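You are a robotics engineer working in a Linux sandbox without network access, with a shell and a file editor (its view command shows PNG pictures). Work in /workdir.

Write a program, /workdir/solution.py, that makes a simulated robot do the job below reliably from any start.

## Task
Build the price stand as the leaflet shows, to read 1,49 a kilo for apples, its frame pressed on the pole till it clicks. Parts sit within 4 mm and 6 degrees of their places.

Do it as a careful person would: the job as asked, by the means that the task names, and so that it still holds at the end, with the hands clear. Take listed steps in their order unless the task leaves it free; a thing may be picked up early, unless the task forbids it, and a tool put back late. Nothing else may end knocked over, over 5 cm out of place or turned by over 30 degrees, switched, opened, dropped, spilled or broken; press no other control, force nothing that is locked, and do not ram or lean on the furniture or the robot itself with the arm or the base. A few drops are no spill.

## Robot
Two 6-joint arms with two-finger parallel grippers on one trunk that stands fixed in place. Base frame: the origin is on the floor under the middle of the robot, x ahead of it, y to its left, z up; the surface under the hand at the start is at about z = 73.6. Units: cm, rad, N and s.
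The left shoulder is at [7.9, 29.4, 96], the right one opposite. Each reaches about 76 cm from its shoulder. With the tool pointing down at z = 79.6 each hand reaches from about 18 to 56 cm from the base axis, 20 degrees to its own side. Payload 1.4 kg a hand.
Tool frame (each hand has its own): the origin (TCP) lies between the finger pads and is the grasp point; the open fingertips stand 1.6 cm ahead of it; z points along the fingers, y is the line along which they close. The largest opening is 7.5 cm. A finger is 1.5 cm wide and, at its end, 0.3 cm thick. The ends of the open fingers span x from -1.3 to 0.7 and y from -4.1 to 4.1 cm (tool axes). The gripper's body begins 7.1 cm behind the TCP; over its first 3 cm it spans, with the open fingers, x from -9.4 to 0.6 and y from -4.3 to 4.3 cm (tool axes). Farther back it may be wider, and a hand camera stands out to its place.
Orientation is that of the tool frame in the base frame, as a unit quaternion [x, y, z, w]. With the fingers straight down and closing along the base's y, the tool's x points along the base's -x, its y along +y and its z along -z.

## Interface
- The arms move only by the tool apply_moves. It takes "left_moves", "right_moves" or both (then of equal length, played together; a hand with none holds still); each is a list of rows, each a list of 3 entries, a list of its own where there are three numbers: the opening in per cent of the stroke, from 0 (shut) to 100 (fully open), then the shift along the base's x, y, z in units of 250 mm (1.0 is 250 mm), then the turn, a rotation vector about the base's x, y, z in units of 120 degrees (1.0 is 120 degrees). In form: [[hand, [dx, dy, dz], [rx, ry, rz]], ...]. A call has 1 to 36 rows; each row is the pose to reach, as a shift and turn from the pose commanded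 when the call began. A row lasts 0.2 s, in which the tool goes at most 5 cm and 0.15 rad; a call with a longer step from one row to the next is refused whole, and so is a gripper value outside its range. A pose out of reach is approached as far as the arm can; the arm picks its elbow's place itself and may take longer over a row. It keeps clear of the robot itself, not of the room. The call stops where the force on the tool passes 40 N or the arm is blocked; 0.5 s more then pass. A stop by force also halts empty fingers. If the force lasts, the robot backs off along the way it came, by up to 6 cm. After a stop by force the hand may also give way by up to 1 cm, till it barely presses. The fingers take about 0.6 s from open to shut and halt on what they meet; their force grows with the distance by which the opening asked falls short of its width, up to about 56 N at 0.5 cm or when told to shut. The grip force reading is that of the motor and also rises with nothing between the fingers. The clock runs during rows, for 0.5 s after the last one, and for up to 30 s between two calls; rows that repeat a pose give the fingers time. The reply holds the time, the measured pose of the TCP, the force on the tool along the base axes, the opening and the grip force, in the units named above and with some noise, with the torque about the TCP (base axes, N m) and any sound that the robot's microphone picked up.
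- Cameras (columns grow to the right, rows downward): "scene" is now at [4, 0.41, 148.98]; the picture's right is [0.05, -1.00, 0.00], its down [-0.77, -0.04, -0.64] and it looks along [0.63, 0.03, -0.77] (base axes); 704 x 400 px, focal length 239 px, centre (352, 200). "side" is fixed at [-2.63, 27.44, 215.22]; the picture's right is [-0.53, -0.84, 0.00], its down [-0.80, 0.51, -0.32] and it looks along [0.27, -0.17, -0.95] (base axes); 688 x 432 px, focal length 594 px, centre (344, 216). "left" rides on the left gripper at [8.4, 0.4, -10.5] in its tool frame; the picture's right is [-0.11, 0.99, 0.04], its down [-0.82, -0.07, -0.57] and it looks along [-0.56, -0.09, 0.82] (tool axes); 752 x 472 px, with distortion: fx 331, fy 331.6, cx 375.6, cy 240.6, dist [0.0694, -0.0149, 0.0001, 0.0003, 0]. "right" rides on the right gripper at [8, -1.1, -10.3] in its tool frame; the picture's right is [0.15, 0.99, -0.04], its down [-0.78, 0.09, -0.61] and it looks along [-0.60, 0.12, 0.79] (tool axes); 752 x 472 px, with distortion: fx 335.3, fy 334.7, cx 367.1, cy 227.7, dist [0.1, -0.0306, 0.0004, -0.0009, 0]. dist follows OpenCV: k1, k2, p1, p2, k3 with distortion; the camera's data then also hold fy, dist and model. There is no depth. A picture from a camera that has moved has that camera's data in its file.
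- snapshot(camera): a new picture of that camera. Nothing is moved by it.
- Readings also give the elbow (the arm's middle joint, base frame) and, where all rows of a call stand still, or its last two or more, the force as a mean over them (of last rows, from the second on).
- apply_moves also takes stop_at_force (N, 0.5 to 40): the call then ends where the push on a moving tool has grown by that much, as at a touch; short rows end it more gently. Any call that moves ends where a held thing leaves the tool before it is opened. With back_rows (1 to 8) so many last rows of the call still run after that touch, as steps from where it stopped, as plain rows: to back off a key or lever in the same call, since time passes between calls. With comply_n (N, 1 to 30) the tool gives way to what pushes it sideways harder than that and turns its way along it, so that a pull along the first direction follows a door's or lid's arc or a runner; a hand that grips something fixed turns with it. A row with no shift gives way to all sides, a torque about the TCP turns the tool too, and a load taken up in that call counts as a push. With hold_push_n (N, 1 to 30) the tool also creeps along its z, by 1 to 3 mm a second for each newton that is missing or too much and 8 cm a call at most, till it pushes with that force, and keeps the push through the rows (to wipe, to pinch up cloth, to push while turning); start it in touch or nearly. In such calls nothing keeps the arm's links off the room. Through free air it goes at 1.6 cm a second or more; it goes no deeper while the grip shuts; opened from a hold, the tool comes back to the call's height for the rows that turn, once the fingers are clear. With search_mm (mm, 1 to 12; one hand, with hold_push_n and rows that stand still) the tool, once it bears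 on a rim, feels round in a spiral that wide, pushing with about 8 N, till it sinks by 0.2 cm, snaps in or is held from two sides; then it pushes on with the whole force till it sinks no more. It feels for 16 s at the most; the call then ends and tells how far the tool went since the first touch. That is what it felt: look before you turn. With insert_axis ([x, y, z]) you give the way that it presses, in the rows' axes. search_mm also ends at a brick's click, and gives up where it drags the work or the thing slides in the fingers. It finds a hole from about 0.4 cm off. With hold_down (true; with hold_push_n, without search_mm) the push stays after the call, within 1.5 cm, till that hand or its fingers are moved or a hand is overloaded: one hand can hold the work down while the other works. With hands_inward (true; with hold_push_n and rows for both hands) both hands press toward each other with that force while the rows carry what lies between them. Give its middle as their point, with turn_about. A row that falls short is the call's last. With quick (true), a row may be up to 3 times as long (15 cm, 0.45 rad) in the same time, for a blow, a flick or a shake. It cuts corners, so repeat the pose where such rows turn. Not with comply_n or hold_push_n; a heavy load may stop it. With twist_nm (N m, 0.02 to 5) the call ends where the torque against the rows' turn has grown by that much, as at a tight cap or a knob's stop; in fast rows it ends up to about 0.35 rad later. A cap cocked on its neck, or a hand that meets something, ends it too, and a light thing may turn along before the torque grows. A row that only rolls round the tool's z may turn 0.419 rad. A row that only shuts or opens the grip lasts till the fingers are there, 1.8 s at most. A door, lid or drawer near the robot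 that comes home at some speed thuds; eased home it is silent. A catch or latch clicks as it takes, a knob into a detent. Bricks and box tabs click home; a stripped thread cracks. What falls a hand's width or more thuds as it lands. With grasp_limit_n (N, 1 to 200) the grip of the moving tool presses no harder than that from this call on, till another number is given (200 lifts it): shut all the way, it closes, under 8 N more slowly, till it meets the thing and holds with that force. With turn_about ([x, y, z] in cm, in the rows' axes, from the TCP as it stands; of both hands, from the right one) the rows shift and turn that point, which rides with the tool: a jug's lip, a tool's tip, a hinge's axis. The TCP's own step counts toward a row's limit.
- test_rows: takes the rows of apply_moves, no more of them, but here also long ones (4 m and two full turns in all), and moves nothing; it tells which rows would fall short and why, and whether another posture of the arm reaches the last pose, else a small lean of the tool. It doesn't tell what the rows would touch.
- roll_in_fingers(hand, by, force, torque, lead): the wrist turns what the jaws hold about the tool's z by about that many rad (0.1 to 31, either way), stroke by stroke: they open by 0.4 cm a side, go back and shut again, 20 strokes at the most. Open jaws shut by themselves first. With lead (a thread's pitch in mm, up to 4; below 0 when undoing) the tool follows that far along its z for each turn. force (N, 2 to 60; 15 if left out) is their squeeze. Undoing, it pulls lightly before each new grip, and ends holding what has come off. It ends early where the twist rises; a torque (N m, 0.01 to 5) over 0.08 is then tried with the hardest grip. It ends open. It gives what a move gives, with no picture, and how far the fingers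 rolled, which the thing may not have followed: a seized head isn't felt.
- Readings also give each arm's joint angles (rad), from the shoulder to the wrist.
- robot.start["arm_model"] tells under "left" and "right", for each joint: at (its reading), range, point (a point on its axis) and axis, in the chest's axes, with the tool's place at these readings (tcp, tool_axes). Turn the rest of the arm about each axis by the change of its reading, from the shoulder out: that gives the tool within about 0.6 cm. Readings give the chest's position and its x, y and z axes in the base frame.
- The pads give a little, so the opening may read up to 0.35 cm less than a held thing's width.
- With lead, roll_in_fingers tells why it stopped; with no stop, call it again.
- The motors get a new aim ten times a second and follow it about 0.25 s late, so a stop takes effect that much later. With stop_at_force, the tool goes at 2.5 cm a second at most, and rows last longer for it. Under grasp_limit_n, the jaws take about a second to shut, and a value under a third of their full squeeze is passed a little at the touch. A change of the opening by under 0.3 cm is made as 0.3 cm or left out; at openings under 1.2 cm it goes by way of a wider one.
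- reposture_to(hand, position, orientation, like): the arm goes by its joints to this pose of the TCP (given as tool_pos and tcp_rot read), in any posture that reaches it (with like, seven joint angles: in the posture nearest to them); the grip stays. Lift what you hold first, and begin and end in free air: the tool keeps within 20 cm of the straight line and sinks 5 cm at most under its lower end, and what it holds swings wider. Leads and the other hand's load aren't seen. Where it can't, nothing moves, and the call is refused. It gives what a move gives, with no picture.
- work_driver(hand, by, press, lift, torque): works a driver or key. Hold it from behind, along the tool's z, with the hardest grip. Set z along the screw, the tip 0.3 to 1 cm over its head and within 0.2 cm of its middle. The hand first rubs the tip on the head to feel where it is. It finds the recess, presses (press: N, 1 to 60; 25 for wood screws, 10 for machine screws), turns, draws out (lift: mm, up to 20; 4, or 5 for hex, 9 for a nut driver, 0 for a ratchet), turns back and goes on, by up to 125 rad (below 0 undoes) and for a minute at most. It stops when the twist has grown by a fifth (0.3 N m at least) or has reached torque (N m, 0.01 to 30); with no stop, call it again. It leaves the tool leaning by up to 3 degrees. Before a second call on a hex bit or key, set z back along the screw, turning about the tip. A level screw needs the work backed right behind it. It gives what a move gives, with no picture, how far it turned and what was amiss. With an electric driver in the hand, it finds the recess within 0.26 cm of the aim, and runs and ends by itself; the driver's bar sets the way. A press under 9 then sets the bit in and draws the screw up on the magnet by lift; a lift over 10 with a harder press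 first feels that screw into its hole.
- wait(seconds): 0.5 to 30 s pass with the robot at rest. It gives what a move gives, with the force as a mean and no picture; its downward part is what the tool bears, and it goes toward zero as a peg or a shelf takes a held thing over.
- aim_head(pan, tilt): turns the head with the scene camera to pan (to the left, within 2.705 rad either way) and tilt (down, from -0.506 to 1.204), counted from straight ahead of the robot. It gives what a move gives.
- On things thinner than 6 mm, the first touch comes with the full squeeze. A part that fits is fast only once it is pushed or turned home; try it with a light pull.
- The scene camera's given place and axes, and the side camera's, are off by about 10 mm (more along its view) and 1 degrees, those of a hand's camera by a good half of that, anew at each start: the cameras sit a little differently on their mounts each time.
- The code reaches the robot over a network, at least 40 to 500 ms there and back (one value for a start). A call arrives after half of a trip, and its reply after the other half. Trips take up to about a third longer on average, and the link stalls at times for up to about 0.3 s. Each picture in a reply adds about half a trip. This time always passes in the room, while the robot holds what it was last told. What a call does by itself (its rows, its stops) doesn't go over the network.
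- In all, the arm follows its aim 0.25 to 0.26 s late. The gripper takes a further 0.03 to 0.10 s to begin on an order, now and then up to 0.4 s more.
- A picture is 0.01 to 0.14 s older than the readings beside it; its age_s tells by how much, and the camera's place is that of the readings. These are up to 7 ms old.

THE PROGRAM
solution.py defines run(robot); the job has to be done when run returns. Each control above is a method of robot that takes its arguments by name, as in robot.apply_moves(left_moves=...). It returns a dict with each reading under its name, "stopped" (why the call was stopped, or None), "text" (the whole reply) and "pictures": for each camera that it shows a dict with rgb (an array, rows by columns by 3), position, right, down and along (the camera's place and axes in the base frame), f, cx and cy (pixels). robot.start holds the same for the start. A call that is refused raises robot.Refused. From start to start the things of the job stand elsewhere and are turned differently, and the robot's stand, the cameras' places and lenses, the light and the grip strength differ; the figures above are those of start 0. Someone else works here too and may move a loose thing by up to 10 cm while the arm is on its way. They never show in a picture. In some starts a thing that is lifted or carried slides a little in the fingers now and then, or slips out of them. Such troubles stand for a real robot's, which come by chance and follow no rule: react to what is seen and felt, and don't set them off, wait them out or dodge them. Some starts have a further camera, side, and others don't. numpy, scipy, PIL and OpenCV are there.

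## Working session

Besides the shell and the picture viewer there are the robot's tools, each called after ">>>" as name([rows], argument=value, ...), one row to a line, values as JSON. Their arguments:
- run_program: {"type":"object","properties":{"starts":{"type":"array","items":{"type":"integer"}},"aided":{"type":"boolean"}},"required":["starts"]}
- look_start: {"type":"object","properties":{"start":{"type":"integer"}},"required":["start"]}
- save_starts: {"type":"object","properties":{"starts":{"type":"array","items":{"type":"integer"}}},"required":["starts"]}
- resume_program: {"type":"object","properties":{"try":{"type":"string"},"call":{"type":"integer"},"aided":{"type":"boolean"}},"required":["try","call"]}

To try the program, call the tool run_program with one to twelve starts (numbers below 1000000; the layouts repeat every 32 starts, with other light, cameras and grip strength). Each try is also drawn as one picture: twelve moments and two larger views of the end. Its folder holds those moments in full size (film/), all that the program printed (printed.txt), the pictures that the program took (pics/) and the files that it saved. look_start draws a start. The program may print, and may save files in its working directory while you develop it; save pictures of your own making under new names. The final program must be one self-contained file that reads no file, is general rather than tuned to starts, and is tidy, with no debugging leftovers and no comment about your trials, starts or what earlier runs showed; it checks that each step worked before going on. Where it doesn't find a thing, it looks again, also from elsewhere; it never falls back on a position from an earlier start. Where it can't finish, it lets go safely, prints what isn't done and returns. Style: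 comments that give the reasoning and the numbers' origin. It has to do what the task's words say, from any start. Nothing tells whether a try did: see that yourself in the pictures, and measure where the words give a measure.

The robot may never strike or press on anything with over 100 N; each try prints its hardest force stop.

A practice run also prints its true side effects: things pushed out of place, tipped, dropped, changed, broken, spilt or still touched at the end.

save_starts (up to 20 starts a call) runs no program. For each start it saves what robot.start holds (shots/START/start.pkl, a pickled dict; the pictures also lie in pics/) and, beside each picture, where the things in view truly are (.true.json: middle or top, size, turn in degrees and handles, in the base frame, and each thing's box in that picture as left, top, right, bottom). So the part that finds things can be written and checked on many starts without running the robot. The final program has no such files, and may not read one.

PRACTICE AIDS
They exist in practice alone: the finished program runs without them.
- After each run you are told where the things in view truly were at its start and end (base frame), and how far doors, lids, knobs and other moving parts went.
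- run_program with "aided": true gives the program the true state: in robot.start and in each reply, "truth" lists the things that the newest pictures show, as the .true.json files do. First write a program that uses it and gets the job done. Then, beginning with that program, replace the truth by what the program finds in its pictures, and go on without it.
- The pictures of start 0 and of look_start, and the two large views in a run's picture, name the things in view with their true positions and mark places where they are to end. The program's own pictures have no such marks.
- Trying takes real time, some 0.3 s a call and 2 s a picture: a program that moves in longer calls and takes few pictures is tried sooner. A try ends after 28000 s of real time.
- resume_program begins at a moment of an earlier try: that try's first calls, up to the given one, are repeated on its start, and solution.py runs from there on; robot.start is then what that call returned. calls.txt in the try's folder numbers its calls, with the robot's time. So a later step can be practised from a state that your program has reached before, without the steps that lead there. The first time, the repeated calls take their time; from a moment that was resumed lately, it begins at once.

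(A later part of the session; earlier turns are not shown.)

View /workdir/pics/m.png

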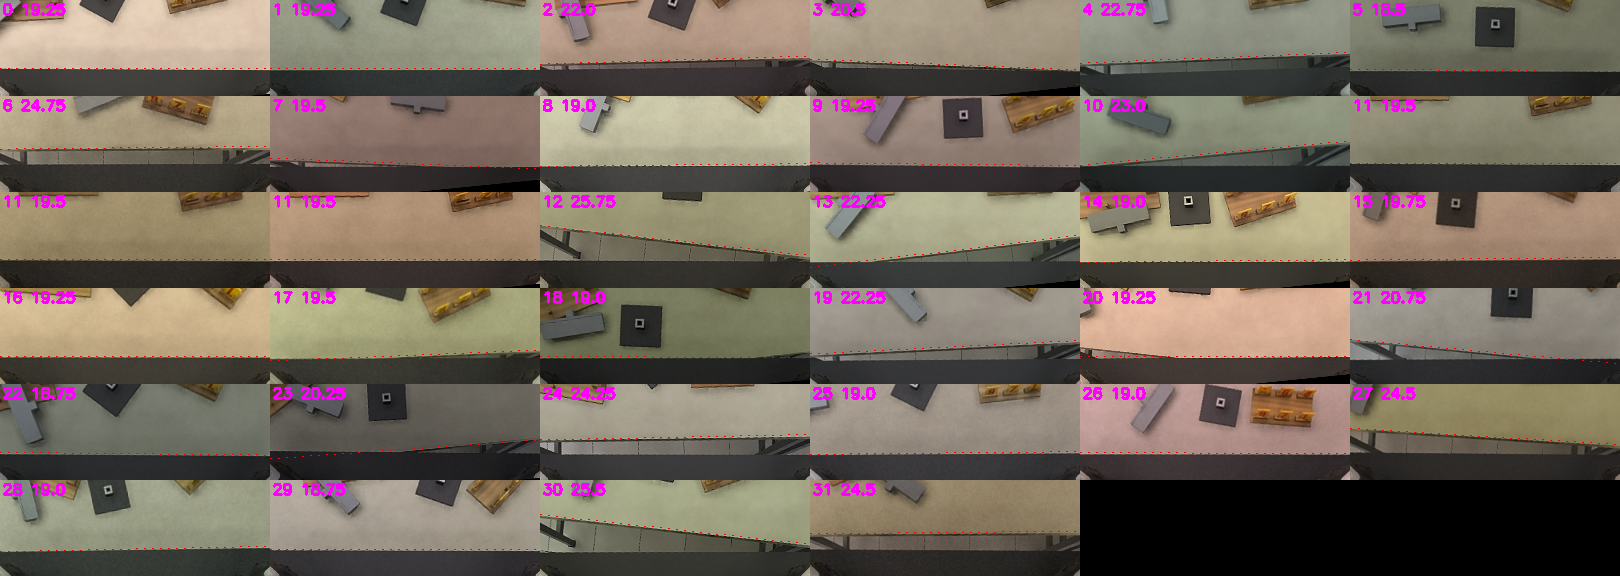

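```bash
cd /workdir && ls src dev && wc -l src/*.py && cat dev/build.sh && cat src/a_geom.py
```

```text
dev:
AB
an_joint.py
an_probe.py
armshape.py
bad.py
base0.py
base1.py
bias.py
build.sh
bundle.py
crop.py
ed.py
err.py
err2.py
feas.py
feas2.py
feas3.py
feas4.py
fing0.py
fing1.py
fing2.py
geo.py
geo_board.py
geo_foot.py
geo_frame.py
harness.py
ins.sh
kin.py
ks.py
ks2.py
lg.sh
lib.py
mont.py
plan.py
qual.py
quiet.py
raw.py
replay.py
resume.txt
rp.py
scales.json
showdata.py
src_041
src_old
stiff.py
sum.sh
sv0.py
sv1.py
sv2.py
sv3.py
sv4.py
sv5.py
sv6.py
top.py
tr.sh
truthworld.py
why.py
x_1.py
x_2.py
x_3.py
x_4.py
x_5.py
x_6.py
x_7.py
x_8.py
x_data.py
x_drop.py
x_fall.py
x_probe.py

src:
a_geom.py
b_arm.py
c_vision.py
d_world.py
e_rig.py
f_survey.py
g_hands.py
h_job.py
   115 src/a_geom.py
   301 src/b_arm.py
   367 src/c_vision.py
   251 src/d_world.py
   238 src/e_rig.py
   351 src/f_survey.py
   246 src/g_hands.py
   255 src/h_job.py
  2124 total
#!/bin/bash
# build.sh [harness]: solution.py = sources (+ a development harness)
cd /workdir; cat src/*.py $@ > solution.py; python3 -m py_compile solution.py && wc -l solution.py
import collections
import contextlib
import itertools

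import cv2
import numpy as np
from scipy.spatial import ConvexHull
from scipy.spatial.transform import Rotation

# ------------------------------------------------------------------ geometry
# Lengths are in cm, angles in rad, and a pose is a 4 x 4 matrix. Most helpers
# take whole stacks of them, since the planners try many at once.

rad = np.radians
norm = np.linalg.norm
UP = np.array([0.0, 0.0, 1.0])


def vec(*x):
    return np.array(x, float)


def unit(v):
    return np.asarray(v, float) / np.maximum(norm(v, axis=-1, keepdims=True), 1e-12)


def wrap(a, period=2 * np.pi):
    return (a + period / 2) % period - period / 2


def pose(R=np.eye(3), p=(0, 0, 0)):
    M = np.zeros(np.broadcast_shapes(np.shape(R)[:-2], np.shape(p)[:-1]) + (4, 4))
    M[..., :3, :3], M[..., :3, 3], M[..., 3, 3] = R, p, 1
    return M


def shift(x, y, z):
    return pose(p=np.stack(np.broadcast_arrays(x, y, z), axis=-1))


def spin(axis, angle):
    c, s, i, j = np.cos(angle), np.sin(angle), (axis + 1) % 3, (axis + 2) % 3
    M = np.tile(np.eye(4), np.shape(angle) + (1, 1))
    M[..., i, i], M[..., j, j], M[..., j, i], M[..., i, j] = c, c, s, -s
    return M


def rx(angle):
    return spin(0, angle)


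def ry(angle):
    return spin(1, angle)


def rz(angle):
    return spin(2, angle)


def turn(v, about=(0, 0, 0)):
    """The turn by a rotation vector about a point."""
    R = cv2.Rodrigues(np.asarray(v, float))[0]
    return pose(R, about - R @ about)


def inv(M):
    R = np.swapaxes(M[..., :3, :3], -1, -2)
    return pose(R, -(R @ M[..., :3, 3:])[..., 0])


def apply(M, points):
    """Points carried by a pose; a stack of poses gives a stack of point lists."""
    moved = np.asarray(points, float) @ np.swapaxes(M[..., :3, :3], -1, -2)
    return moved + (M[..., None, :3, 3] if M.ndim > 2 else M[:3, 3])


def twist(M):
    """Shift and rotation vector of a pose as six numbers."""
    return np.concatenate([M[..., :3, 3], Rotation.from_matrix(M[..., :3, :3]).as_rotvec()], axis=-1)


def untwist(x):
    return pose(turn(x[3:])[:3, :3], x[:3])


def apart(A, B):
    """Distance and angle between two poses."""
    x = twist(inv(A) @ B)
    return norm(x[..., :3], axis=-1), norm(x[..., 3:], axis=-1)


def straight(A, B, step=1.0):
    """Poses on the straight way from A to B, about `step` apart, without A."""
    distance, angle = apart(A, B)
    n = int(max(distance, 25 * angle) / step) + 1
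    return np.array([A @ untwist(twist(inv(A) @ B) * k / n) for k in range(1, n + 1)])


def yaw_of(M):
    return np.arctan2(M[..., 1, 0], M[..., 0, 0])


def grid(*axes):
    """Every combination of the values, as one array for each axis."""
    return [a.ravel().astype(float) for a in np.meshgrid(*axes, indexing="ij")]


def adjoint(M):
    """Carries a small shift and turn from M's axes into those of its parent."""
    A = np.zeros((6, 6))
    A[:3, :3] = A[3:, 3:] = M[:3, :3]
    A[:3, 3:] = np.cross(M[:3, 3], M[:3, :3].T).T
    return A
```

```bash
cd /workdir && cat src/b_arm.py
```

```text
# ------------------------------------------------------------------ the arms
# Link lengths and joint ranges are those of robot.start["arm_model"], counted
# from the upright arm: base turn, shoulder, elbow, wrist pitch, yaw and roll.

SHOULDER = {"left": vec(6, 30, 96), "right": vec(6, -30, 96)}
UPPER, FORE, CRANK = 26.4, np.hypot(6, 24.5), np.arctan2(6, 24.5)
WRIST, TCP = 7.4, vec(4.4, 0, 16.63)
LOWEST = vec(-2.0, -1.536, CRANK + 0.1, -1.536, -1.536, -2.059)
HIGHEST = vec(2.0, 2.059, 3.054, 1.536, 1.536, 2.059)
STROKE = 7.5
DOWN = ry(np.pi)
# Each joint is a spring with dry friction: it rests about LAG short of its aim,
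# and cannot step less than STICK. SPRING is its stiffness in N cm per rad.
LAG = vec(0.01, 0.031, 0.021, 0.025, 0.021, 0.016)
STICK = 0.004
SPRING = vec(8000, 8000, 8000, 1000, 1000, 1000)
# The readings are the motors'. By the cameras, a link trails its motor by FLEX of
# the motor's own lag, and by PLAY where gravity doesn't take the backlash up.
FLEX, PLAY = 0.07, vec(0.0025, 0, 0, 0.001, 0.0015, 0.0015)
# What the readings may be off by, at the tool; measured against the cameras.
READING = vec(0.6, 0.6, 0.6, 0.04, 0.04, 0.04)


class Trouble(Exception):
    """A step did not work; the text tells why."""


def links(side, q):
    """Poses of upper arm, forearm, wrist link and tool."""
    a, b, c, d, e, f = np.moveaxis(q, -1, 0)
    upper = shift(*SHOULDER[side]) @ rz(a) @ shift(2, 0, 0) @ ry(b)
    fore = upper @ shift(0, 0, UPPER) @ ry(c)
    wrist = fore @ shift(-6, 0, 24.5) @ ry(d)
    return upper, fore, wrist, wrist @ shift(0, 0, WRIST) @ rx(e) @ rz(f) @ shift(*TCP)


def forward(side, q):
    return links(side, q)[3]


def inverse(side, M):
    """Joint angles for a tool pose, and their slack: how far they stay from the
    joints' ends and from the stretched arm, in cm of the tool's way."""
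    x, y, z = np.moveaxis(M[..., :3, 3] - M[..., :3, :3] @ TCP - SHOULDER[side], -1, 0)
    a = np.arctan2(y, x)
    N = rz(-a) @ M
    pitch = np.arctan2(N[..., 0, 2], N[..., 2, 2]) % (2 * np.pi)
    out, up = np.hypot(x, y) - 2 - WRIST * np.sin(pitch), z - WRIST * np.cos(pitch)
    bend = np.arccos(np.clip((out ** 2 + up ** 2 - UPPER ** 2 - FORE ** 2) / (2 * UPPER * FORE), -1, 1))
    b = np.arctan2(out, up) - np.arctan2(FORE * np.sin(bend), UPPER + FORE * np.cos(bend))
    q = np.stack([a, b, bend + CRANK, pitch - b - bend - CRANK, -np.arcsin(np.clip(N[..., 1, 2], -1, 1)),
                  np.arctan2(N[..., 1, 0], N[..., 1, 1])], axis=-1)
    room = 20 * (np.minimum(q - LOWEST, HIGHEST - q) - LAG)
    room[..., 2] = np.minimum(UPPER + FORE - 0.15 - np.hypot(out, up), 20 * (HIGHEST[2] - q[..., 2]))
    return q, room.min(-1)


def friction(q):
    """The shoulder's friction grows with the arm's leverage on it."""
    return vec(1, 0.65 + 0.63 * max(np.sin(q[1]), -0.2), 1, 1, 1, 1)


def finger_corners(width):
    """One finger as two convex pieces, measured in the hand camera's pictures:
    x, thickness behind the pad and z in the tool's axes."""
    waist = [[0.76, 0, -1.4], [0.76, 0.62, -1.4], [-2.9, 0, -1.4], [-2.9, 0.4, -1.4]]
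    tip = [[x, y, 1.57] for x in (-0.55, 0.55) for y in (0, 0.28)] + [[-1.8, 0, 0.15], [-1.8, 0.3, 0.15]]
    root = [[0.92, 2.1, -5.1], [0.8, 2.4, -7], [0.8, 0, -7], [-6.6, 0, -7], [-6.6, 1.5, -7]]
    return [np.array(piece + waist) + [0, width / 2, 0] for piece in (tip, root)]


# Balls (x, y, z, radius) that cover the links, sized from the head camera's
# pictures with up to 1 cm to spare. A finger's y counts from its pad.
LINK_BALLS = [[[0, 0, 13, 5], [0, 0, 20, 5.5]],
              [[-2, 0, 0, 7.5], [-6, 0, 7, 5.5], [-6, 0, 13, 5], [-6, 0, 19, 5]],
              [[0, 0, 0, 5.5], [0, 0, WRIST, 5], [-4.3, 0, WRIST, 5.2]]]
BODY_BALLS = [[-4.4, 0, -13, 4.5]] + [[x, y, -9.6, 3.2] for x in (-1.8, -7) for y in (-2, 2)]
FINGER_BALLS = [[0.3, 0.1, 1.35, 0.27], [-0.35, 0.1, 1.35, 0.27], [0.3, 0.15, 0.5, 0.35], [-1.1, 0.1, 0.5, 0.35],
                [0.3, 0.25, -0.6, 0.4], [-0.9, 0.2, -0.6, 0.4], [-2, 0.2, -0.6, 0.4],
                [0.3, 0.45, -2, 0.55], [-1.2, 0.4, -2, 0.55], [-2.7, 0.4, -2, 0.55],
                [0, 0.8, -3.6, 0.85], [-1.7, 0.7, -3.6, 0.85], [-3.5, 0.6, -3.6, 0.85],
                [-0.4, 1.3, -5.7, 1.3], [-2.8, 1.2, -5.7, 1.3], [-5, 1.1, -5.7, 1.3],
                [-0.8, 1.2, -8, 1.7], [-4.2, 1.2, -8, 1.7], [-7.5, 1.2, -8, 1.7]]


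def placed(M, balls):
    balls = np.asarray(balls, float)
    centres = apply(M, balls[:, :3])
    return np.concatenate([centres, np.broadcast_to(balls[:, 3:], centres.shape[:-1] + (1,))], axis=-1)


class Arm:
    """One arm: what it was told, where it reads to be and where it truly is."""

    def __init__(self, robot, side):
        self.robot, self.side = robot, side
        self.aim, self.opening = self.motors(robot.start), STROKE
        self.read(robot.start)
        self.lag = np.array([-LAG, LAG])    # for moving down and up; learned as it goes
        self.mount = self.given_mount = inv(forward(side, self.q)) @ camera_pose(robot.start["pictures"][side])
        self.error = np.eye(4)              # the true tool in the axes of the read one
        self.checked = None                 # the read pose at which the error was last seen
        self.errors = []                    # joint angles and error, from earlier postures
        self.held, self.in_hand = None, None    # a part's name, and its pose in the tool's axes
        self.grasp = None                   # the tool's planned pose in that part's axes
        self.firm = None                    # the opening at which it was gripped
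        self.load = 0                       # that part's weight, N
        self.view = None                    # its camera's last picture
        self.other = None                   # the other arm
        self.heard = ""                     # the sounds during its moves since the last grasp

    def snapshot(self):
        self.view = View(self.robot.snapshot(camera=self.side)["pictures"][self.side])
        return self.view

    def motors(self, reply):
        R = Rotation.from_quat(reply[self.side + "_tcp_rot"]).as_matrix()
        return inverse(self.side, pose(R, reply[self.side + "_tool_pos"]))[0]

    def read(self, reply):
        lead = self.aim - self.motors(reply)
        self.q = self.aim - (1 + FLEX) * lead - PLAY * np.clip(1.5 * lead / LAG, -1, 1)
        self.width = reply[self.side + "_width"]

    @property
    def tool(self):
        return forward(self.side, self.q) @ self.error

    @property
    def camera(self):
        return self.tool @ self.mount

    @property
    def doubt(self):
        """How much of the readings' error may be new since it was last seen."""
        if self.checked is None:
            return 2.0      # at first the things' places are as unsure
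        distance, angle = apart(self.checked, forward(self.side, self.q))
        return min(0.2 + distance / 25 + angle / 0.8, 1.0)

    def likely_error(self):
        """The error to expect in a new posture. It stems mostly from fixed offsets
        of the joints, the tool and the base, which are fitted to those seen so far."""
        def effects(q):
            back = inv(forward(self.side, q))
            joints = twist(back @ forward(self.side, q + 1e-4 * np.eye(6))).T / 1e-4
            return np.c_[joints * [0.01, 0.01, 0.01, 0.02, 0.02, 0.02], np.diag(READING / 4), 0.4 * adjoint(back)[:, :3]]

        scatter = vec(0.3, 0.3, 0.3, 0.008, 0.008, 0.008)[:, None]
        rows = np.vstack([np.c_[effects(q), error] / scatter for q, error in self.errors] + [np.eye(15, 16)])
        return untwist(effects(self.q) @ np.linalg.lstsq(rows[:, :-1], rows[:, -1], rcond=None)[0])

    def squared(self):
        """The held part's pose in the tool, put flat between the pads."""
        off = inv(self.in_hand @ self.grasp)
        return inv(self.grasp @ shift(off[0, 3], 0, off[2, 3]) @ ry(np.arctan2(off[0, 2], off[2, 2])))

    def joints(self, tool):
        return inverse(self.side, tool @ inv(self.error))

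    def hand(self, tool, width, load=()):
        """The hand's balls at a tool pose, with those of a load in the tool's axes."""
        lens = apply(self.mount, [0, 0, -0.8])
        parts = [placed(tool, [*BODY_BALLS, [*lens, 2.6], [*(lens + [0, 0, -10]) / 2, 1.5], *load])]
        parts += [placed(tool @ shift(0, s * width / 2, 0), np.array(FINGER_BALLS) * [1, s, 1, 1]) for s in (1, -1)]
        return np.concatenate(parts, axis=-2)

    def balls(self, q, width, load=()):
        """Nine balls for the links, seven for the hand's body, then the rest."""
        *arm, tool = links(self.side, q)
        parts = [placed(M, balls) for M, balls in zip(arm, LINK_BALLS)]
        return np.concatenate(parts + [self.hand(tool @ self.error, width, load)], axis=-2)

    def send(self, aims):
        """Plays joint aims as rows, split where they would be too long."""
        aims = np.clip(aims, LOWEST + 0.003, HIGHEST - 0.003)
        while len(aims):
            rows = [self.aim]
            for aim in aims:
                distance, angle = apart(forward(self.side, rows[-1]), forward(self.side, aim))
                rows += list(np.linspace(rows[-1], aim, int(max(distance / 4.2, angle / 0.13)) + 2)[1:])
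            start, goals = forward(self.side, self.aim), forward(self.side, np.array(rows[1:37]))
            shifts, turns = (goals - start)[:, :3, 3] / 25, twist(goals @ inv(start))[:, 3:] / rad(120)
            moves = [[100 * self.opening / STROKE, s.tolist(), t.tolist()] for s, t in zip(shifts, turns)]
            reply = self.robot.apply_moves(**{self.side + "_moves": moves})
            self.aim, aims = rows[:37][-1], rows[37:]
            self.heard += str(reply.get("heard", ""))
            self.read(reply)
            if reply["stopped"] or "out of reach" in reply["text"]:
                short = reply["stopped"] or np.abs(self.aim - self.q).max() > 0.2
                self.reset(reply)
                self.other.reset(reply)
                if short:
                    raise Trouble(f"the {self.side} arm was stopped ({reply['stopped'] or 'out of reach'})")

    def reset(self, reply):
        """A stop, or a row that falls short, changes the poses from which both
        arms' rows count. So the present pose is commanded outright."""
        self.aim = np.clip(self.motors(reply), LOWEST + 0.01, HIGHEST - 0.01)
        M = forward(self.side, self.aim)
        with contextlib.suppress(self.robot.Refused):
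            reply = self.robot.reposture_to(hand=self.side, position=M[:3, 3].tolist(), like=reply[self.side + "_joint angles"],
                                            orientation=Rotation.from_matrix(M[:3, :3]).as_quat().tolist())
        self.read(reply)

    def bend(self, q, force):
        """How far the aims must lead for the tool to push upward with that force."""
        levers = (forward(self.side, q + 1e-4 * np.eye(6)) - forward(self.side, q))[:, 2, 3] / 1e-4
        return (1 + FLEX) * force * levers / SPRING

    def follow(self, path, free=True):
        """Takes the joints along a path. Each aim leads by its joint's lag, and a
        joint with next to nothing to do is left stuck. A move through free air
        shows the lags anew."""
        aims, at, way = [], self.q.copy(), np.zeros(6, int)
        lag = self.lag * friction(at)
        lead = np.clip(self.aim - at - self.bend(at, self.load), *(0.7 * lag + 0.3 * lag[::-1]))
        for q in path:
            moves = np.abs(q - at) > 0.75 * STICK
            rising = (q > at).astype(int)
            extra = 0.2 * (2 * rising - 1) * np.abs(self.bend(q, self.load))    # a load adds friction
            lead = np.where(moves, self.lag[rising, range(6)] * friction(q) + extra, lead)
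            if not aims:    # take up the slack first, so that all joints start together
                aims.append(at + 0.8 * lead + self.bend(at, self.load))
            at, way = np.where(moves, q, at), np.where(moves, 2 * rising - 1, way)
            aims.append(at + lead + self.bend(q, self.load))
        self.send(aims + aims[-1:])
        if free and apart(forward(self.side, self.q), forward(self.side, at))[0] > 3:
            raise Trouble(f"the {self.side} arm didn't get where it was sent")
        if free and self.load < 3:
            for j in np.flatnonzero(way):
                self.lag[int(way[j] > 0), j] += 0.5 * np.clip(at[j] - self.q[j], -0.015, 0.015)
            self.lag = np.clip(self.lag, [-1.8 * LAG, 0.3 * LAG], [-0.3 * LAG, 1.8 * LAG])

    def press(self, force):
        """Pushes straight down with that force and lets up again."""
        bend, lag = self.bend(self.q, -force), self.lag * friction(self.q)
        lead = np.where(np.abs(bend) > STICK, lag[(bend > 0).astype(int), range(6)], lag.mean(0))
        self.send([self.q + lead + share * bend for share in (0, 0.25, 0.5, 0.75, 1, 1, 1, 1, 0.5)]
                  + [self.q + lag.mean(0)] * 2)

    def travel(self, corners):
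        """Goes straight in joint space from corner to corner, easing in and out."""
        path = []
        for a, b in zip([self.q] + corners, corners):
            poses = forward(self.side, np.linspace(a, b, 9))
            distance, angle = apart(poses[:-1], poses[1:])
            n = int(np.maximum(distance / 2.5, angle / 0.09).sum()) + 2
            path += [a + (b - a) * (1 - np.cos(np.pi * k / n)) / 2 for k in range(1, n + 1)]
        if self.doubt < 0.5 and self.load < 3:
            self.errors.append((self.q, twist(self.error)))
        self.follow(path)
        if self.doubt > 0.9:
            self.error = self.likely_error()

    def trace(self, corners, step, free=False):
        """Moves the true tool along straight lines from pose to pose. It pauses at
        each, since the trailing joints would cut the corner."""
        path, slack = self.joints(np.array([M for a, b in zip([self.tool] + corners, corners)
                                            for M in [*straight(a, b, step), b, b, b]][:-3]))
        if slack[-1] < -0.8:
            raise Trouble(f"the {self.side} hand can't reach that far")
        self.follow(path, free)

    def line(self, *corners, step=1.0):
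        """Straight moves through free air."""
        self.trace(list(corners), step, free=True)

    def settle(self, tool, tolerance, at=np.eye(4)):
        """Brings the tool within a tolerance: three lengths and three angles, of
        the pose `at` that rides on it. Stuck joints stay put exactly, so each try
        moves only the set of joints that promises the least miss, counting 2 mrad
        of scatter for every joint that moves."""
        for _ in range(5):
            back = inv(self.tool @ at)
            miss = twist(back @ tool @ at) / tolerance
            if norm(miss) < 1:
                return
            J = (twist(back @ forward(self.side, self.q + 1e-4 * np.eye(6)) @ self.error @ at) / tolerance).T / 1e-4
            options = [(miss @ miss, np.zeros(6))]
            for chosen in map(np.array, itertools.product((False, True), repeat=6)):
                step = np.zeros(6)
                step[chosen] = np.linalg.lstsq(J[:, chosen], miss, rcond=None)[0]
                inside = (self.q + step > LOWEST + LAG) & (self.q + step < HIGHEST - LAG)
                if np.all((np.abs(step) > STICK)[chosen]) and np.all(inside[chosen]):
                    options.append((np.sum((J @ step - miss) ** 2) + np.sum((0.002 * J[:, chosen]) ** 2), step))
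            step = min(options, key=lambda option: option[0])[1]
            if not step.any():
                return
            self.follow([self.q + step])

    def grip(self, opening):
        self.opening = float(np.clip(opening, 0, STROKE))
        self.follow([self.q])


def camera_pose(picture):
    U, _, V = np.linalg.svd(np.stack([picture[k] for k in ("right", "down", "along")], axis=1))
    return pose(U @ V, picture["position"])
```

```bash
cd /workdir && cat src/c_vision.py
```

```text
# ------------------------------------------------------------- edge fitting

class Shape:
    """A rigid thing made of boxes (x0, x1, y0, y1, z0, z1, rounding), with
    points along the edges that the boxes really form together."""

    def __init__(self, boxes, scale=1.0, step=0.4):
        boxes = np.array(boxes, float) * scale
        self.lo, self.hi = boxes[:, 0:6:2], boxes[:, 1:6:2]
        eye, found = np.eye(3), []
        for k, (lo, hi) in enumerate(zip(self.lo, self.hi)):
            for a in range(3):
                b, c = (a + 1) % 3, (a + 2) % 3
                length = hi[a] - lo[a]
                # Long edges are sampled thinly, so that short ones count too.
                n = int(np.ceil(min(length / step, 2.2 * np.sqrt(length / step))))
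                for sb, sc in ((-1, -1), (-1, 1), (1, -1), (1, 1)):
                    u = np.tile((1 + sb * eye[b] + sc * eye[c]) / 2, (n, 1))
                    u[:, a] = (np.arange(n) + 0.5) / n
                    found.append(np.c_[np.full(n, k), u,
                                       np.tile(np.r_[eye[a], sb * eye[b], sc * eye[c]], (n, 1))])
        found = np.vstack(found)
        k, u = found[:, 0].astype(int), found[:, 1:4]
        points = self.lo[k] + u * (self.hi[k] - self.lo[k])
        n1, n2 = found[:, 7:10], found[:, 10:13]
        # An outer edge has solid in one of the four quadrants round it only.
        keep = ~np.any([self.holds(points + 0.02 * (i * n1 + j * n2))
                        for i, j in ((1, 1), (1, -1), (-1, 1))], axis=0)
        self.box, self.u = k[keep], u[keep]
        self.points, self.tangents = points[keep], found[keep, 4:7]
        self.n1, self.n2, self.round = n1[keep], n2[keep], boxes[k[keep], 6]
        self.middle = (self.lo.min(0) + self.hi.max(0)) / 2

    def holds(self, points):
        p = points[:, None]
        return np.any(np.all((p > self.lo) & (p < self.hi), axis=2), axis=1)

    def hides(self, eye, points, margin=0.0):
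        """Which of the points lie behind the boxes, seen from the eye."""
        ray = points - eye
        ray = np.where(np.abs(ray) < 1e-9, 1e-9, ray)[:, None]
        a, b = (self.lo - margin - eye) / ray, (self.hi + margin - eye) / ray
        enter, leave = np.minimum(a, b).max(2), np.maximum(a, b).min(2)
        return np.any((enter < leave) & (enter < 1) & (leave > 0), axis=1)

    def edges(self, eye):
        """Visible edge points, their tangents, weights and numbers. An outline
        lies where the line of sight grazes the rounding; a crease between two
        visible faces is fainter and counts less."""
        sight = eye - self.points
        sight /= norm(sight, axis=1)[:, None]
        f1, f2 = np.sum(sight * self.n1, 1), np.sum(sight * self.n2, 1)
        outline = (f1 > 0) != (f2 > 0)
        both = self.n1 + self.n2
        out = np.abs(f2)[:, None] * self.n1 + np.abs(f1)[:, None] * self.n2
        out = np.where(outline[:, None], out, both)
        out /= np.maximum(norm(out, axis=1), 1e-9)[:, None]
        points = self.points + self.round[:, None] * (out - both)
        i = np.flatnonzero(outline | (np.minimum(f1, f2) > 0.12))
        i = i[~self.hides(eye, self.points[i] + 0.01 * both[i])]
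        weight = np.where(outline[i], 1.0, np.where(self.round[i] > 0.1, 0.1, 0.5))
        return points[i], self.tangents[i], weight, i


class Outline:
    """Polylines in space that are always in plain view."""

    def __init__(self, lines, step=0.15):
        parts = []
        for line in lines:
            for a, b in zip(line, line[1:]):
                n = int(np.clip(norm(b - a) / step, 2, 14))
                t = (np.arange(n)[:, None] + 1) / (n + 1)
                parts.append(np.c_[a + t * (b - a), np.tile(unit(b - a), (n, 1))])
        self.points, self.tangents = np.hsplit(np.vstack(parts), 2)
        self.middle = self.points.mean(0)

    def hides(self, eye, points, margin=0.0):
        return np.zeros(len(points), bool)

    def edges(self, eye):
        return self.points, self.tangents, np.ones(len(self.points)), np.arange(len(self.points))


class Solid:
    """The convex hull of some corners; it only hides things."""

    def __init__(self, corners):
        self.planes = ConvexHull(corners).equations

    def hides(self, eye, points, margin=0.0):
        outside, closing = self.planes @ np.r_[eye, 1] - margin, (eye - points) @ self.planes[:, :3].T
        t = outside / np.where(np.abs(closing) < 1e-9, 1e-9, closing)
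        return np.where(closing > -1e-9, t, 0).max(1).clip(0) < np.where(closing > -1e-9, 1, t).min(1).clip(None, 1)


class Balls:
    """Balls (x, y, z, radius); they only hide things."""

    def __init__(self, balls):
        self.balls = np.asarray(balls, float)

    def hides(self, eye, points, margin=0.0):
        ray, to = points - eye, self.balls[:, :3] - eye
        t = np.clip(ray @ to.T / np.sum(ray ** 2, axis=1)[:, None], 0, 1)
        return np.any(norm(t[..., None] * ray[:, None] - to, axis=2) < self.balls[:, 3] + margin, axis=1)


class View:
    """A picture freed of distortion, with its gradients."""

    def __init__(self, picture):
        self.focal = vec(picture["f"], picture.get("fy", picture["f"]))
        self.centre = vec(picture["cx"], picture["cy"])
        self.rgb = np.ascontiguousarray(picture["rgb"])
        self.height, self.width = self.rgb.shape[:2]
        self.free = np.zeros((self.height, self.width), np.uint8)
        self.free[3:-3, 3:-3] = 1
        if "dist" in picture:
            K = np.eye(3)
            K[[0, 1], [0, 1]], K[:2, 2] = self.focal, self.centre
            maps = cv2.initUndistortRectifyMap(K, np.asarray(picture["dist"], float), None, K,
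                                               (self.width, self.height), cv2.CV_32FC1)
            self.rgb = cv2.remap(self.rgb, *maps, cv2.INTER_CUBIC, borderMode=cv2.BORDER_REPLICATE)
            self.free = cv2.remap(self.free, *maps, cv2.INTER_NEAREST)
        # Gradients are taken relative to the local brightness, so that edges on
        # dark parts count, whatever the exposure.
        image = cv2.GaussianBlur(self.rgb.astype(np.float32), (0, 0), 0.6)
        level = cv2.GaussianBlur(image.mean(2), (0, 0), 5)[..., None] + 0.25 * image.mean()
        self.gx = cv2.Sobel(image, cv2.CV_32F, 1, 0) / (8 * level)
        self.gy = cv2.Sobel(image, cv2.CV_32F, 0, 1) / (8 * level)
        self.maps = {}

    def project(self, points):
        """Pixels of points given in the camera's axes."""
        return points[..., :2] / np.maximum(points[..., 2:], 0.5) * self.focal + self.centre

    def rays(self, pixels):
        flat = (np.asarray(pixels, float) - self.centre) / self.focal
        return np.concatenate([flat, np.ones_like(flat[..., :1])], axis=-1)

    def usable(self, pixels):
        x = np.clip(np.round(pixels[..., 0]), 0, self.width - 1).astype(int)
        y = np.clip(np.round(pixels[..., 1]), 0, self.height - 1).astype(int)
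        return self.free[y, x] > 0

    def sample(self, image, pixels):
        pixels = pixels.astype(np.float32)
        return cv2.remap(image, pixels[..., 0], pixels[..., 1], cv2.INTER_LINEAR)

    def profile(self, pixels, normals, reach):
        """Edge strength along each normal, in half pixels out to the reach."""
        steps = np.arange(-2 * reach - 1, 2 * reach + 2) / 2
        along = np.c_[-normals[:, 1], normals[:, 0]]
        line = pixels[:, None] + steps[None, :, None] * normals[:, None]
        gx, gy = (sum(self.sample(g, line + k * along[:, None]) for k in (-1.5, 0, 1.5)) / 3
                  for g in (self.gx, self.gy))
        nx, ny = normals[:, 0, None, None], normals[:, 1, None, None]
        across, askew = norm(gx * nx + gy * ny, axis=2), norm(gy * nx - gx * ny, axis=2)
        return steps, np.maximum(across - askew, 0) * self.usable(line)

    def edge_maps(self, spread):
        """For 12 directions, how well an edge within `spread` px matches."""
        if spread not in self.maps:
            gx, gy = (cv2.GaussianBlur(g, (0, 0), 0.8) for g in (self.gx, self.gy))
            xx, xy, yy = (gx * gx).sum(2), (gx * gy).sum(2), (gy * gy).sum(2)
            size, angle = np.sqrt(xx + yy), np.arctan2(2 * xy, xx - yy) / 2
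            good = size ** 2 / (size ** 2 + (2 * EDGE) ** 2) * self.free
            maps = []
            for k in range(12):
                m = good * np.exp(-(wrap(angle - k * np.pi / 12, np.pi) / 0.25) ** 2)
                m = cv2.dilate(m.astype(np.float32), np.ones((spread | 1, spread | 1), np.uint8))
                m = cv2.GaussianBlur(m, (0, 0), spread / 2)
                maps.append(np.where(self.free > 0, m, 0.2).astype(np.float32))
            self.maps[spread] = np.stack(maps)
        return self.maps[spread]


EDGE = 0.025    # relative gradient of a faint but real edge; grain stays under half of it


class Fit:
    """Least squares over the poses of cameras and things. Edges seen in the
    pictures and soft ties between poses (what the readings say) pull on them."""

    def __init__(self):
        self.poses = {"base": np.eye(4)}
        self.views, self.bodies, self.ties, self.blocks = {}, {}, [], []
        self.found = {}

    def add_view(self, name, view, M):
        self.views[name], self.poses[name] = view, M

    def add_body(self, name, shape, M, on=None, views=None):
        """A thing to look for. With `on` it rides rigidly on that other pose."""
        self.bodies[name] = (shape, on or name, inv(self.poses[on]) @ M if on else np.eye(4), views)
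        if not on:
            self.poses[name] = M

    def add_block(self, shape, M, margin, on="base", views=None):
        """A thing that only hides others."""
        self.blocks.append((shape, on, inv(self.poses[on]) @ M, margin, views))

    def tie(self, a, b, sigma, relative=None, at=None):
        """Holds b near its pose relative to a: sigma is three lengths and three
        angles, in b's axes or in those of the pose `at` that rides on b."""
        relative = inv(self.poses[a]) @ self.poses[b] if relative is None else relative
        weight = np.diag(1 / np.asarray(sigma, float))
        self.ties.append((a, b, inv(relative), weight if at is None else weight @ adjoint(inv(at))))

    def place(self, name):
        if name in self.bodies:
            return self.poses[self.bodies[name][1]] @ self.bodies[name][2]
        return self.poses[name]

    def visible(self, v, name, M=None):
        """Edge points of a body in a view: in its carrier's and the camera's
        axes, pixels, normals, weights and numbers."""
        view, camera = self.views[v], self.poses[v]
        shape, _, offset, _ = self.bodies[name]
        M = self.place(name) if M is None else M
        points, tangents, weight, index = shape.edges(apply(inv(M), camera[:3, 3]))
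        seen = inv(camera) @ M
        local = apply(seen, points)
        pixels = view.project(local)
        step = view.project(local + 0.05 * tangents @ seen[:3, :3].T) - pixels
        length = norm(step, axis=1)
        # An edge that points almost at the camera has no direction in the picture.
        keep = view.usable(pixels) & (local[:, 2] > 2) & (length * local[:, 2] > 0.0125 * view.focal[0])
        others = [(b[0], self.place(n), 0.04) for n, b in self.bodies.items()
                  if n != name and (b[3] is None or v in b[3])]
        others += [(b[0], self.poses[b[1]] @ b[2], b[3]) for b in self.blocks if b[4] is None or v in b[4]]
        for other, at, margin in others:
            i = np.flatnonzero(keep)
            into = inv(at)
            keep[i] = ~other.hides(apply(into, camera[:3, 3]), apply(into @ M, points[i]), margin)
        normals = np.c_[-step[:, 1], step[:, 0]] / np.maximum(length, 1e-9)[:, None]
        return [x[keep] for x in (apply(offset, points), local, pixels, normals, weight, index)]

    def rate(self, name, poses, spread=3):
        """How well a body's edges match at each of many poses that show it from
        much the same side as its present one."""
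        shape, _, offset, views = self.bodies[name]
        hits, total = np.zeros(len(poses)), 8
        for v in views or self.views:
            view = self.views[v]
            points, _, _, _, weight, index = self.visible(v, name)
            every = len(points) // 120 + 1
            points, weight, index = apply(inv(offset), points[::every]), weight[::every], index[::every]
            seen = inv(self.poses[v]) @ poses
            pixels = view.project(apply(seen, points))
            step = view.project(apply(seen, points + 0.05 * shape.tangents[index])) - pixels
            k = np.round(np.arctan2(step[..., 0], -step[..., 1]) * 12 / np.pi).astype(int) % 12
            x, y = np.moveaxis(np.clip(pixels + 0.5, 0, [view.width - 1, view.height - 1]).astype(int), -1, 0)
            hits, total = hits + view.edge_maps(spread)[k, y, x] @ weight, total + weight.sum()
        return hits / total

    def match(self, reach):
        """Pairs each visible edge point with the likeliest edge on its normal."""
        self.found = {}
        for v, view in self.views.items():
            for name, (_, _, _, views) in self.bodies.items():
                if views is not None and v not in views:
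                    continue
                points, _, pixels, normals, weight, index = self.visible(v, name)
                if not len(points):
                    continue
                steps, s = view.profile(pixels, normals, reach)
                peak = (s[:, 1:-1] >= s[:, :-2]) & (s[:, 1:-1] > s[:, 2:]) & (s[:, 1:-1] > 0.4 * EDGE)
                good = s[:, 1:-1] / (s[:, 1:-1] + 2 * EDGE)
                k = np.argmax(peak * good * np.exp(-(steps[1:-1] / reach) ** 2), axis=1)
                i = np.arange(len(k))
                a, b, c = s[i, k], s[i, k + 1], s[i, k + 2]
                offset = steps[k + 1] + np.clip((a - c) / np.minimum(a - 2 * b + c, -1e-9), -1, 1) / 4
                strength = peak[i, k] * b ** 2 / (b ** 2 + EDGE ** 2)
                self.found[v, name] = dict(points=points, normals=normals, weight=weight, index=index,
                                           target=pixels + offset[:, None] * normals,
                                           strength=strength, miss=-offset)

    def solve(self, reaches=(6, 4, 3, 2, 2)):
        names = [n for n in self.poses if n != "base"]
        slot = {n: slice(6 * i, 6 * i + 6) for i, n in enumerate(names)}
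        for reach in reaches:
            self.match(reach)
            for soft in (reach / 2, reach / 3, reach / 4):
                H, g = 1e-6 * np.eye(6 * len(names)), np.zeros(6 * len(names))
                for residual, jacobians in self.terms(soft):
                    jacobians = [(slot[n], J) for n, J in jacobians if n in slot]
                    for i, Ji in jacobians:
                        g[i] += Ji.T @ residual
                        for j, Jj in jacobians:
                            H[i, j] += Ji.T @ Jj
                step = -np.linalg.solve(H, g)
                for n in names:
                    self.poses[n] = self.poses[n] @ untwist(step[slot[n]])
        return self

    def terms(self, soft):
        for a, b, back, weight in self.ties:
            relative = inv(self.poses[a]) @ self.poses[b]
            yield weight @ twist(back @ relative), [(b, weight), (a, -weight @ adjoint(inv(relative)))]
        for (v, name), m in self.found.items():
            view, carrier = self.views[v], self.bodies[name][1]
            seen = inv(self.poses[v]) @ self.poses[carrier]
            local = apply(seen, m["points"])
            m["miss"] = np.sum((view.project(local) - m["target"]) * m["normals"], axis=1)
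            # Neighbouring points err alike, so each counts as if 1 px uncertain.
            w = np.sqrt(m["weight"] * m["strength"]) / (1 + (m["miss"] / (1.5 * soft)) ** 2)
            z = np.maximum(local[:, 2:], 0.5)
            d = m["normals"] * view.focal / z
            d = np.c_[d, -np.sum(d * local[:, :2], axis=1) / z[:, 0]] * w[:, None]
            e = d @ seen[:3, :3]
            yield w * m["miss"], [(v, -np.c_[d, np.cross(local, d)]),
                                  (carrier, np.c_[e, np.cross(m["points"], e)])]

    def quality(self, name=None, view=None):
        """Share of the visible edge points that have an edge within about a
        pixel, and their weighted number."""
        ms = [m for (v, n), m in self.found.items() if name in (None, n) and view in (None, v)]
        total = sum(m["weight"].sum() for m in ms)
        hits = sum(np.sum(m["weight"] * m["strength"] * np.exp(-m["miss"] ** 2)) for m in ms)
        return hits / max(total, 8), total


def search(fit, v, names, doubt, rng, best):
    """Coarse search for the camera's true pose. It is swung at random round what
    it sees, each such try is slid across the picture, and the slide becomes a turn."""
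    view, camera, hits = fit.views[v], fit.poses[v], []
    seen = [fit.visible(v, n) for n in names]
    local, normals, weight = (np.concatenate([s[k] for s in seen]) for k in (1, 3, 4))
    if len(local) < 8:
        return []
    every, reach = len(local) // 150 + 1, int(10 + 40 * doubt)
    local, normals, weight = local[::every], normals[::every], weight[::every]
    k = np.round(np.arctan2(normals[:, 1], normals[:, 0]) * 12 / np.pi).astype(int) % 12
    maps, slides, middle = view.edge_maps(5), np.arange(-reach, reach + 1, 2), local.mean(0)
    for size in np.linspace(0, 1.3, int(20 + 80 * doubt)) ** 0.5:
        x = size * doubt * rng.normal(size=4)
        change = shift(*0.7 * x[3] * unit(middle)) @ turn(0.04 * x[:3], middle)
        pixels = view.project(apply(inv(change), local))
        # A turn of the camera moves the picture's rim farther than its middle.
        gain = 1 + view.rays(pixels)[:, :2] ** 2
        x = np.clip(pixels[:, :1] + gain[:, :1] * slides + 0.5, 0, view.width - 1).astype(int)
        y = np.clip(pixels[:, 1:] + gain[:, 1:] * slides + 0.5, 0, view.height - 1).astype(int)
        score = np.tensordot(weight / weight.sum(), maps[k[:, None, None], y[:, :, None], x[:, None, :]], 1)
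        score -= 0.05 * (slides[:, None] ** 2 + slides ** 2) / reach ** 2
        i, j = np.unravel_index(score.argmax(), score.shape)
        hits.append((score[i, j], camera @ change @ turn([slides[i] / view.focal[1], -slides[j] / view.focal[0], 0])))
    return [M for _, M in sorted(hits, key=lambda hit: -hit[0])[:best]]


def best_of(fit, starts, reaches=(6, 4, 3, 2), names=(None,), view=None):
    """Solves the fit from several sets of first guesses and keeps the best: each
    named thing counts alike, with the matches that it has beyond chance."""
    origin, results = dict(fit.poses), []
    for guess in starts:
        fit.poses = {**origin, **guess}
        fit.solve(reaches)
        strain = sum(r @ r for (r, _), _ in zip(fit.terms(1), fit.ties))
        results.append(([fit.quality(n, view) for n in names], strain, fit.poses))
    qualities, strains, poses = zip(*results)
    share, count = np.transpose(qualities)
    matches = (share - 0.3) * count / (count.max(1, keepdims=True) + 8)
    fit.poses = poses[np.argmax(matches.mean(0) - 0.003 * np.array(strains))]
    return fit.solve((2, 2))
```

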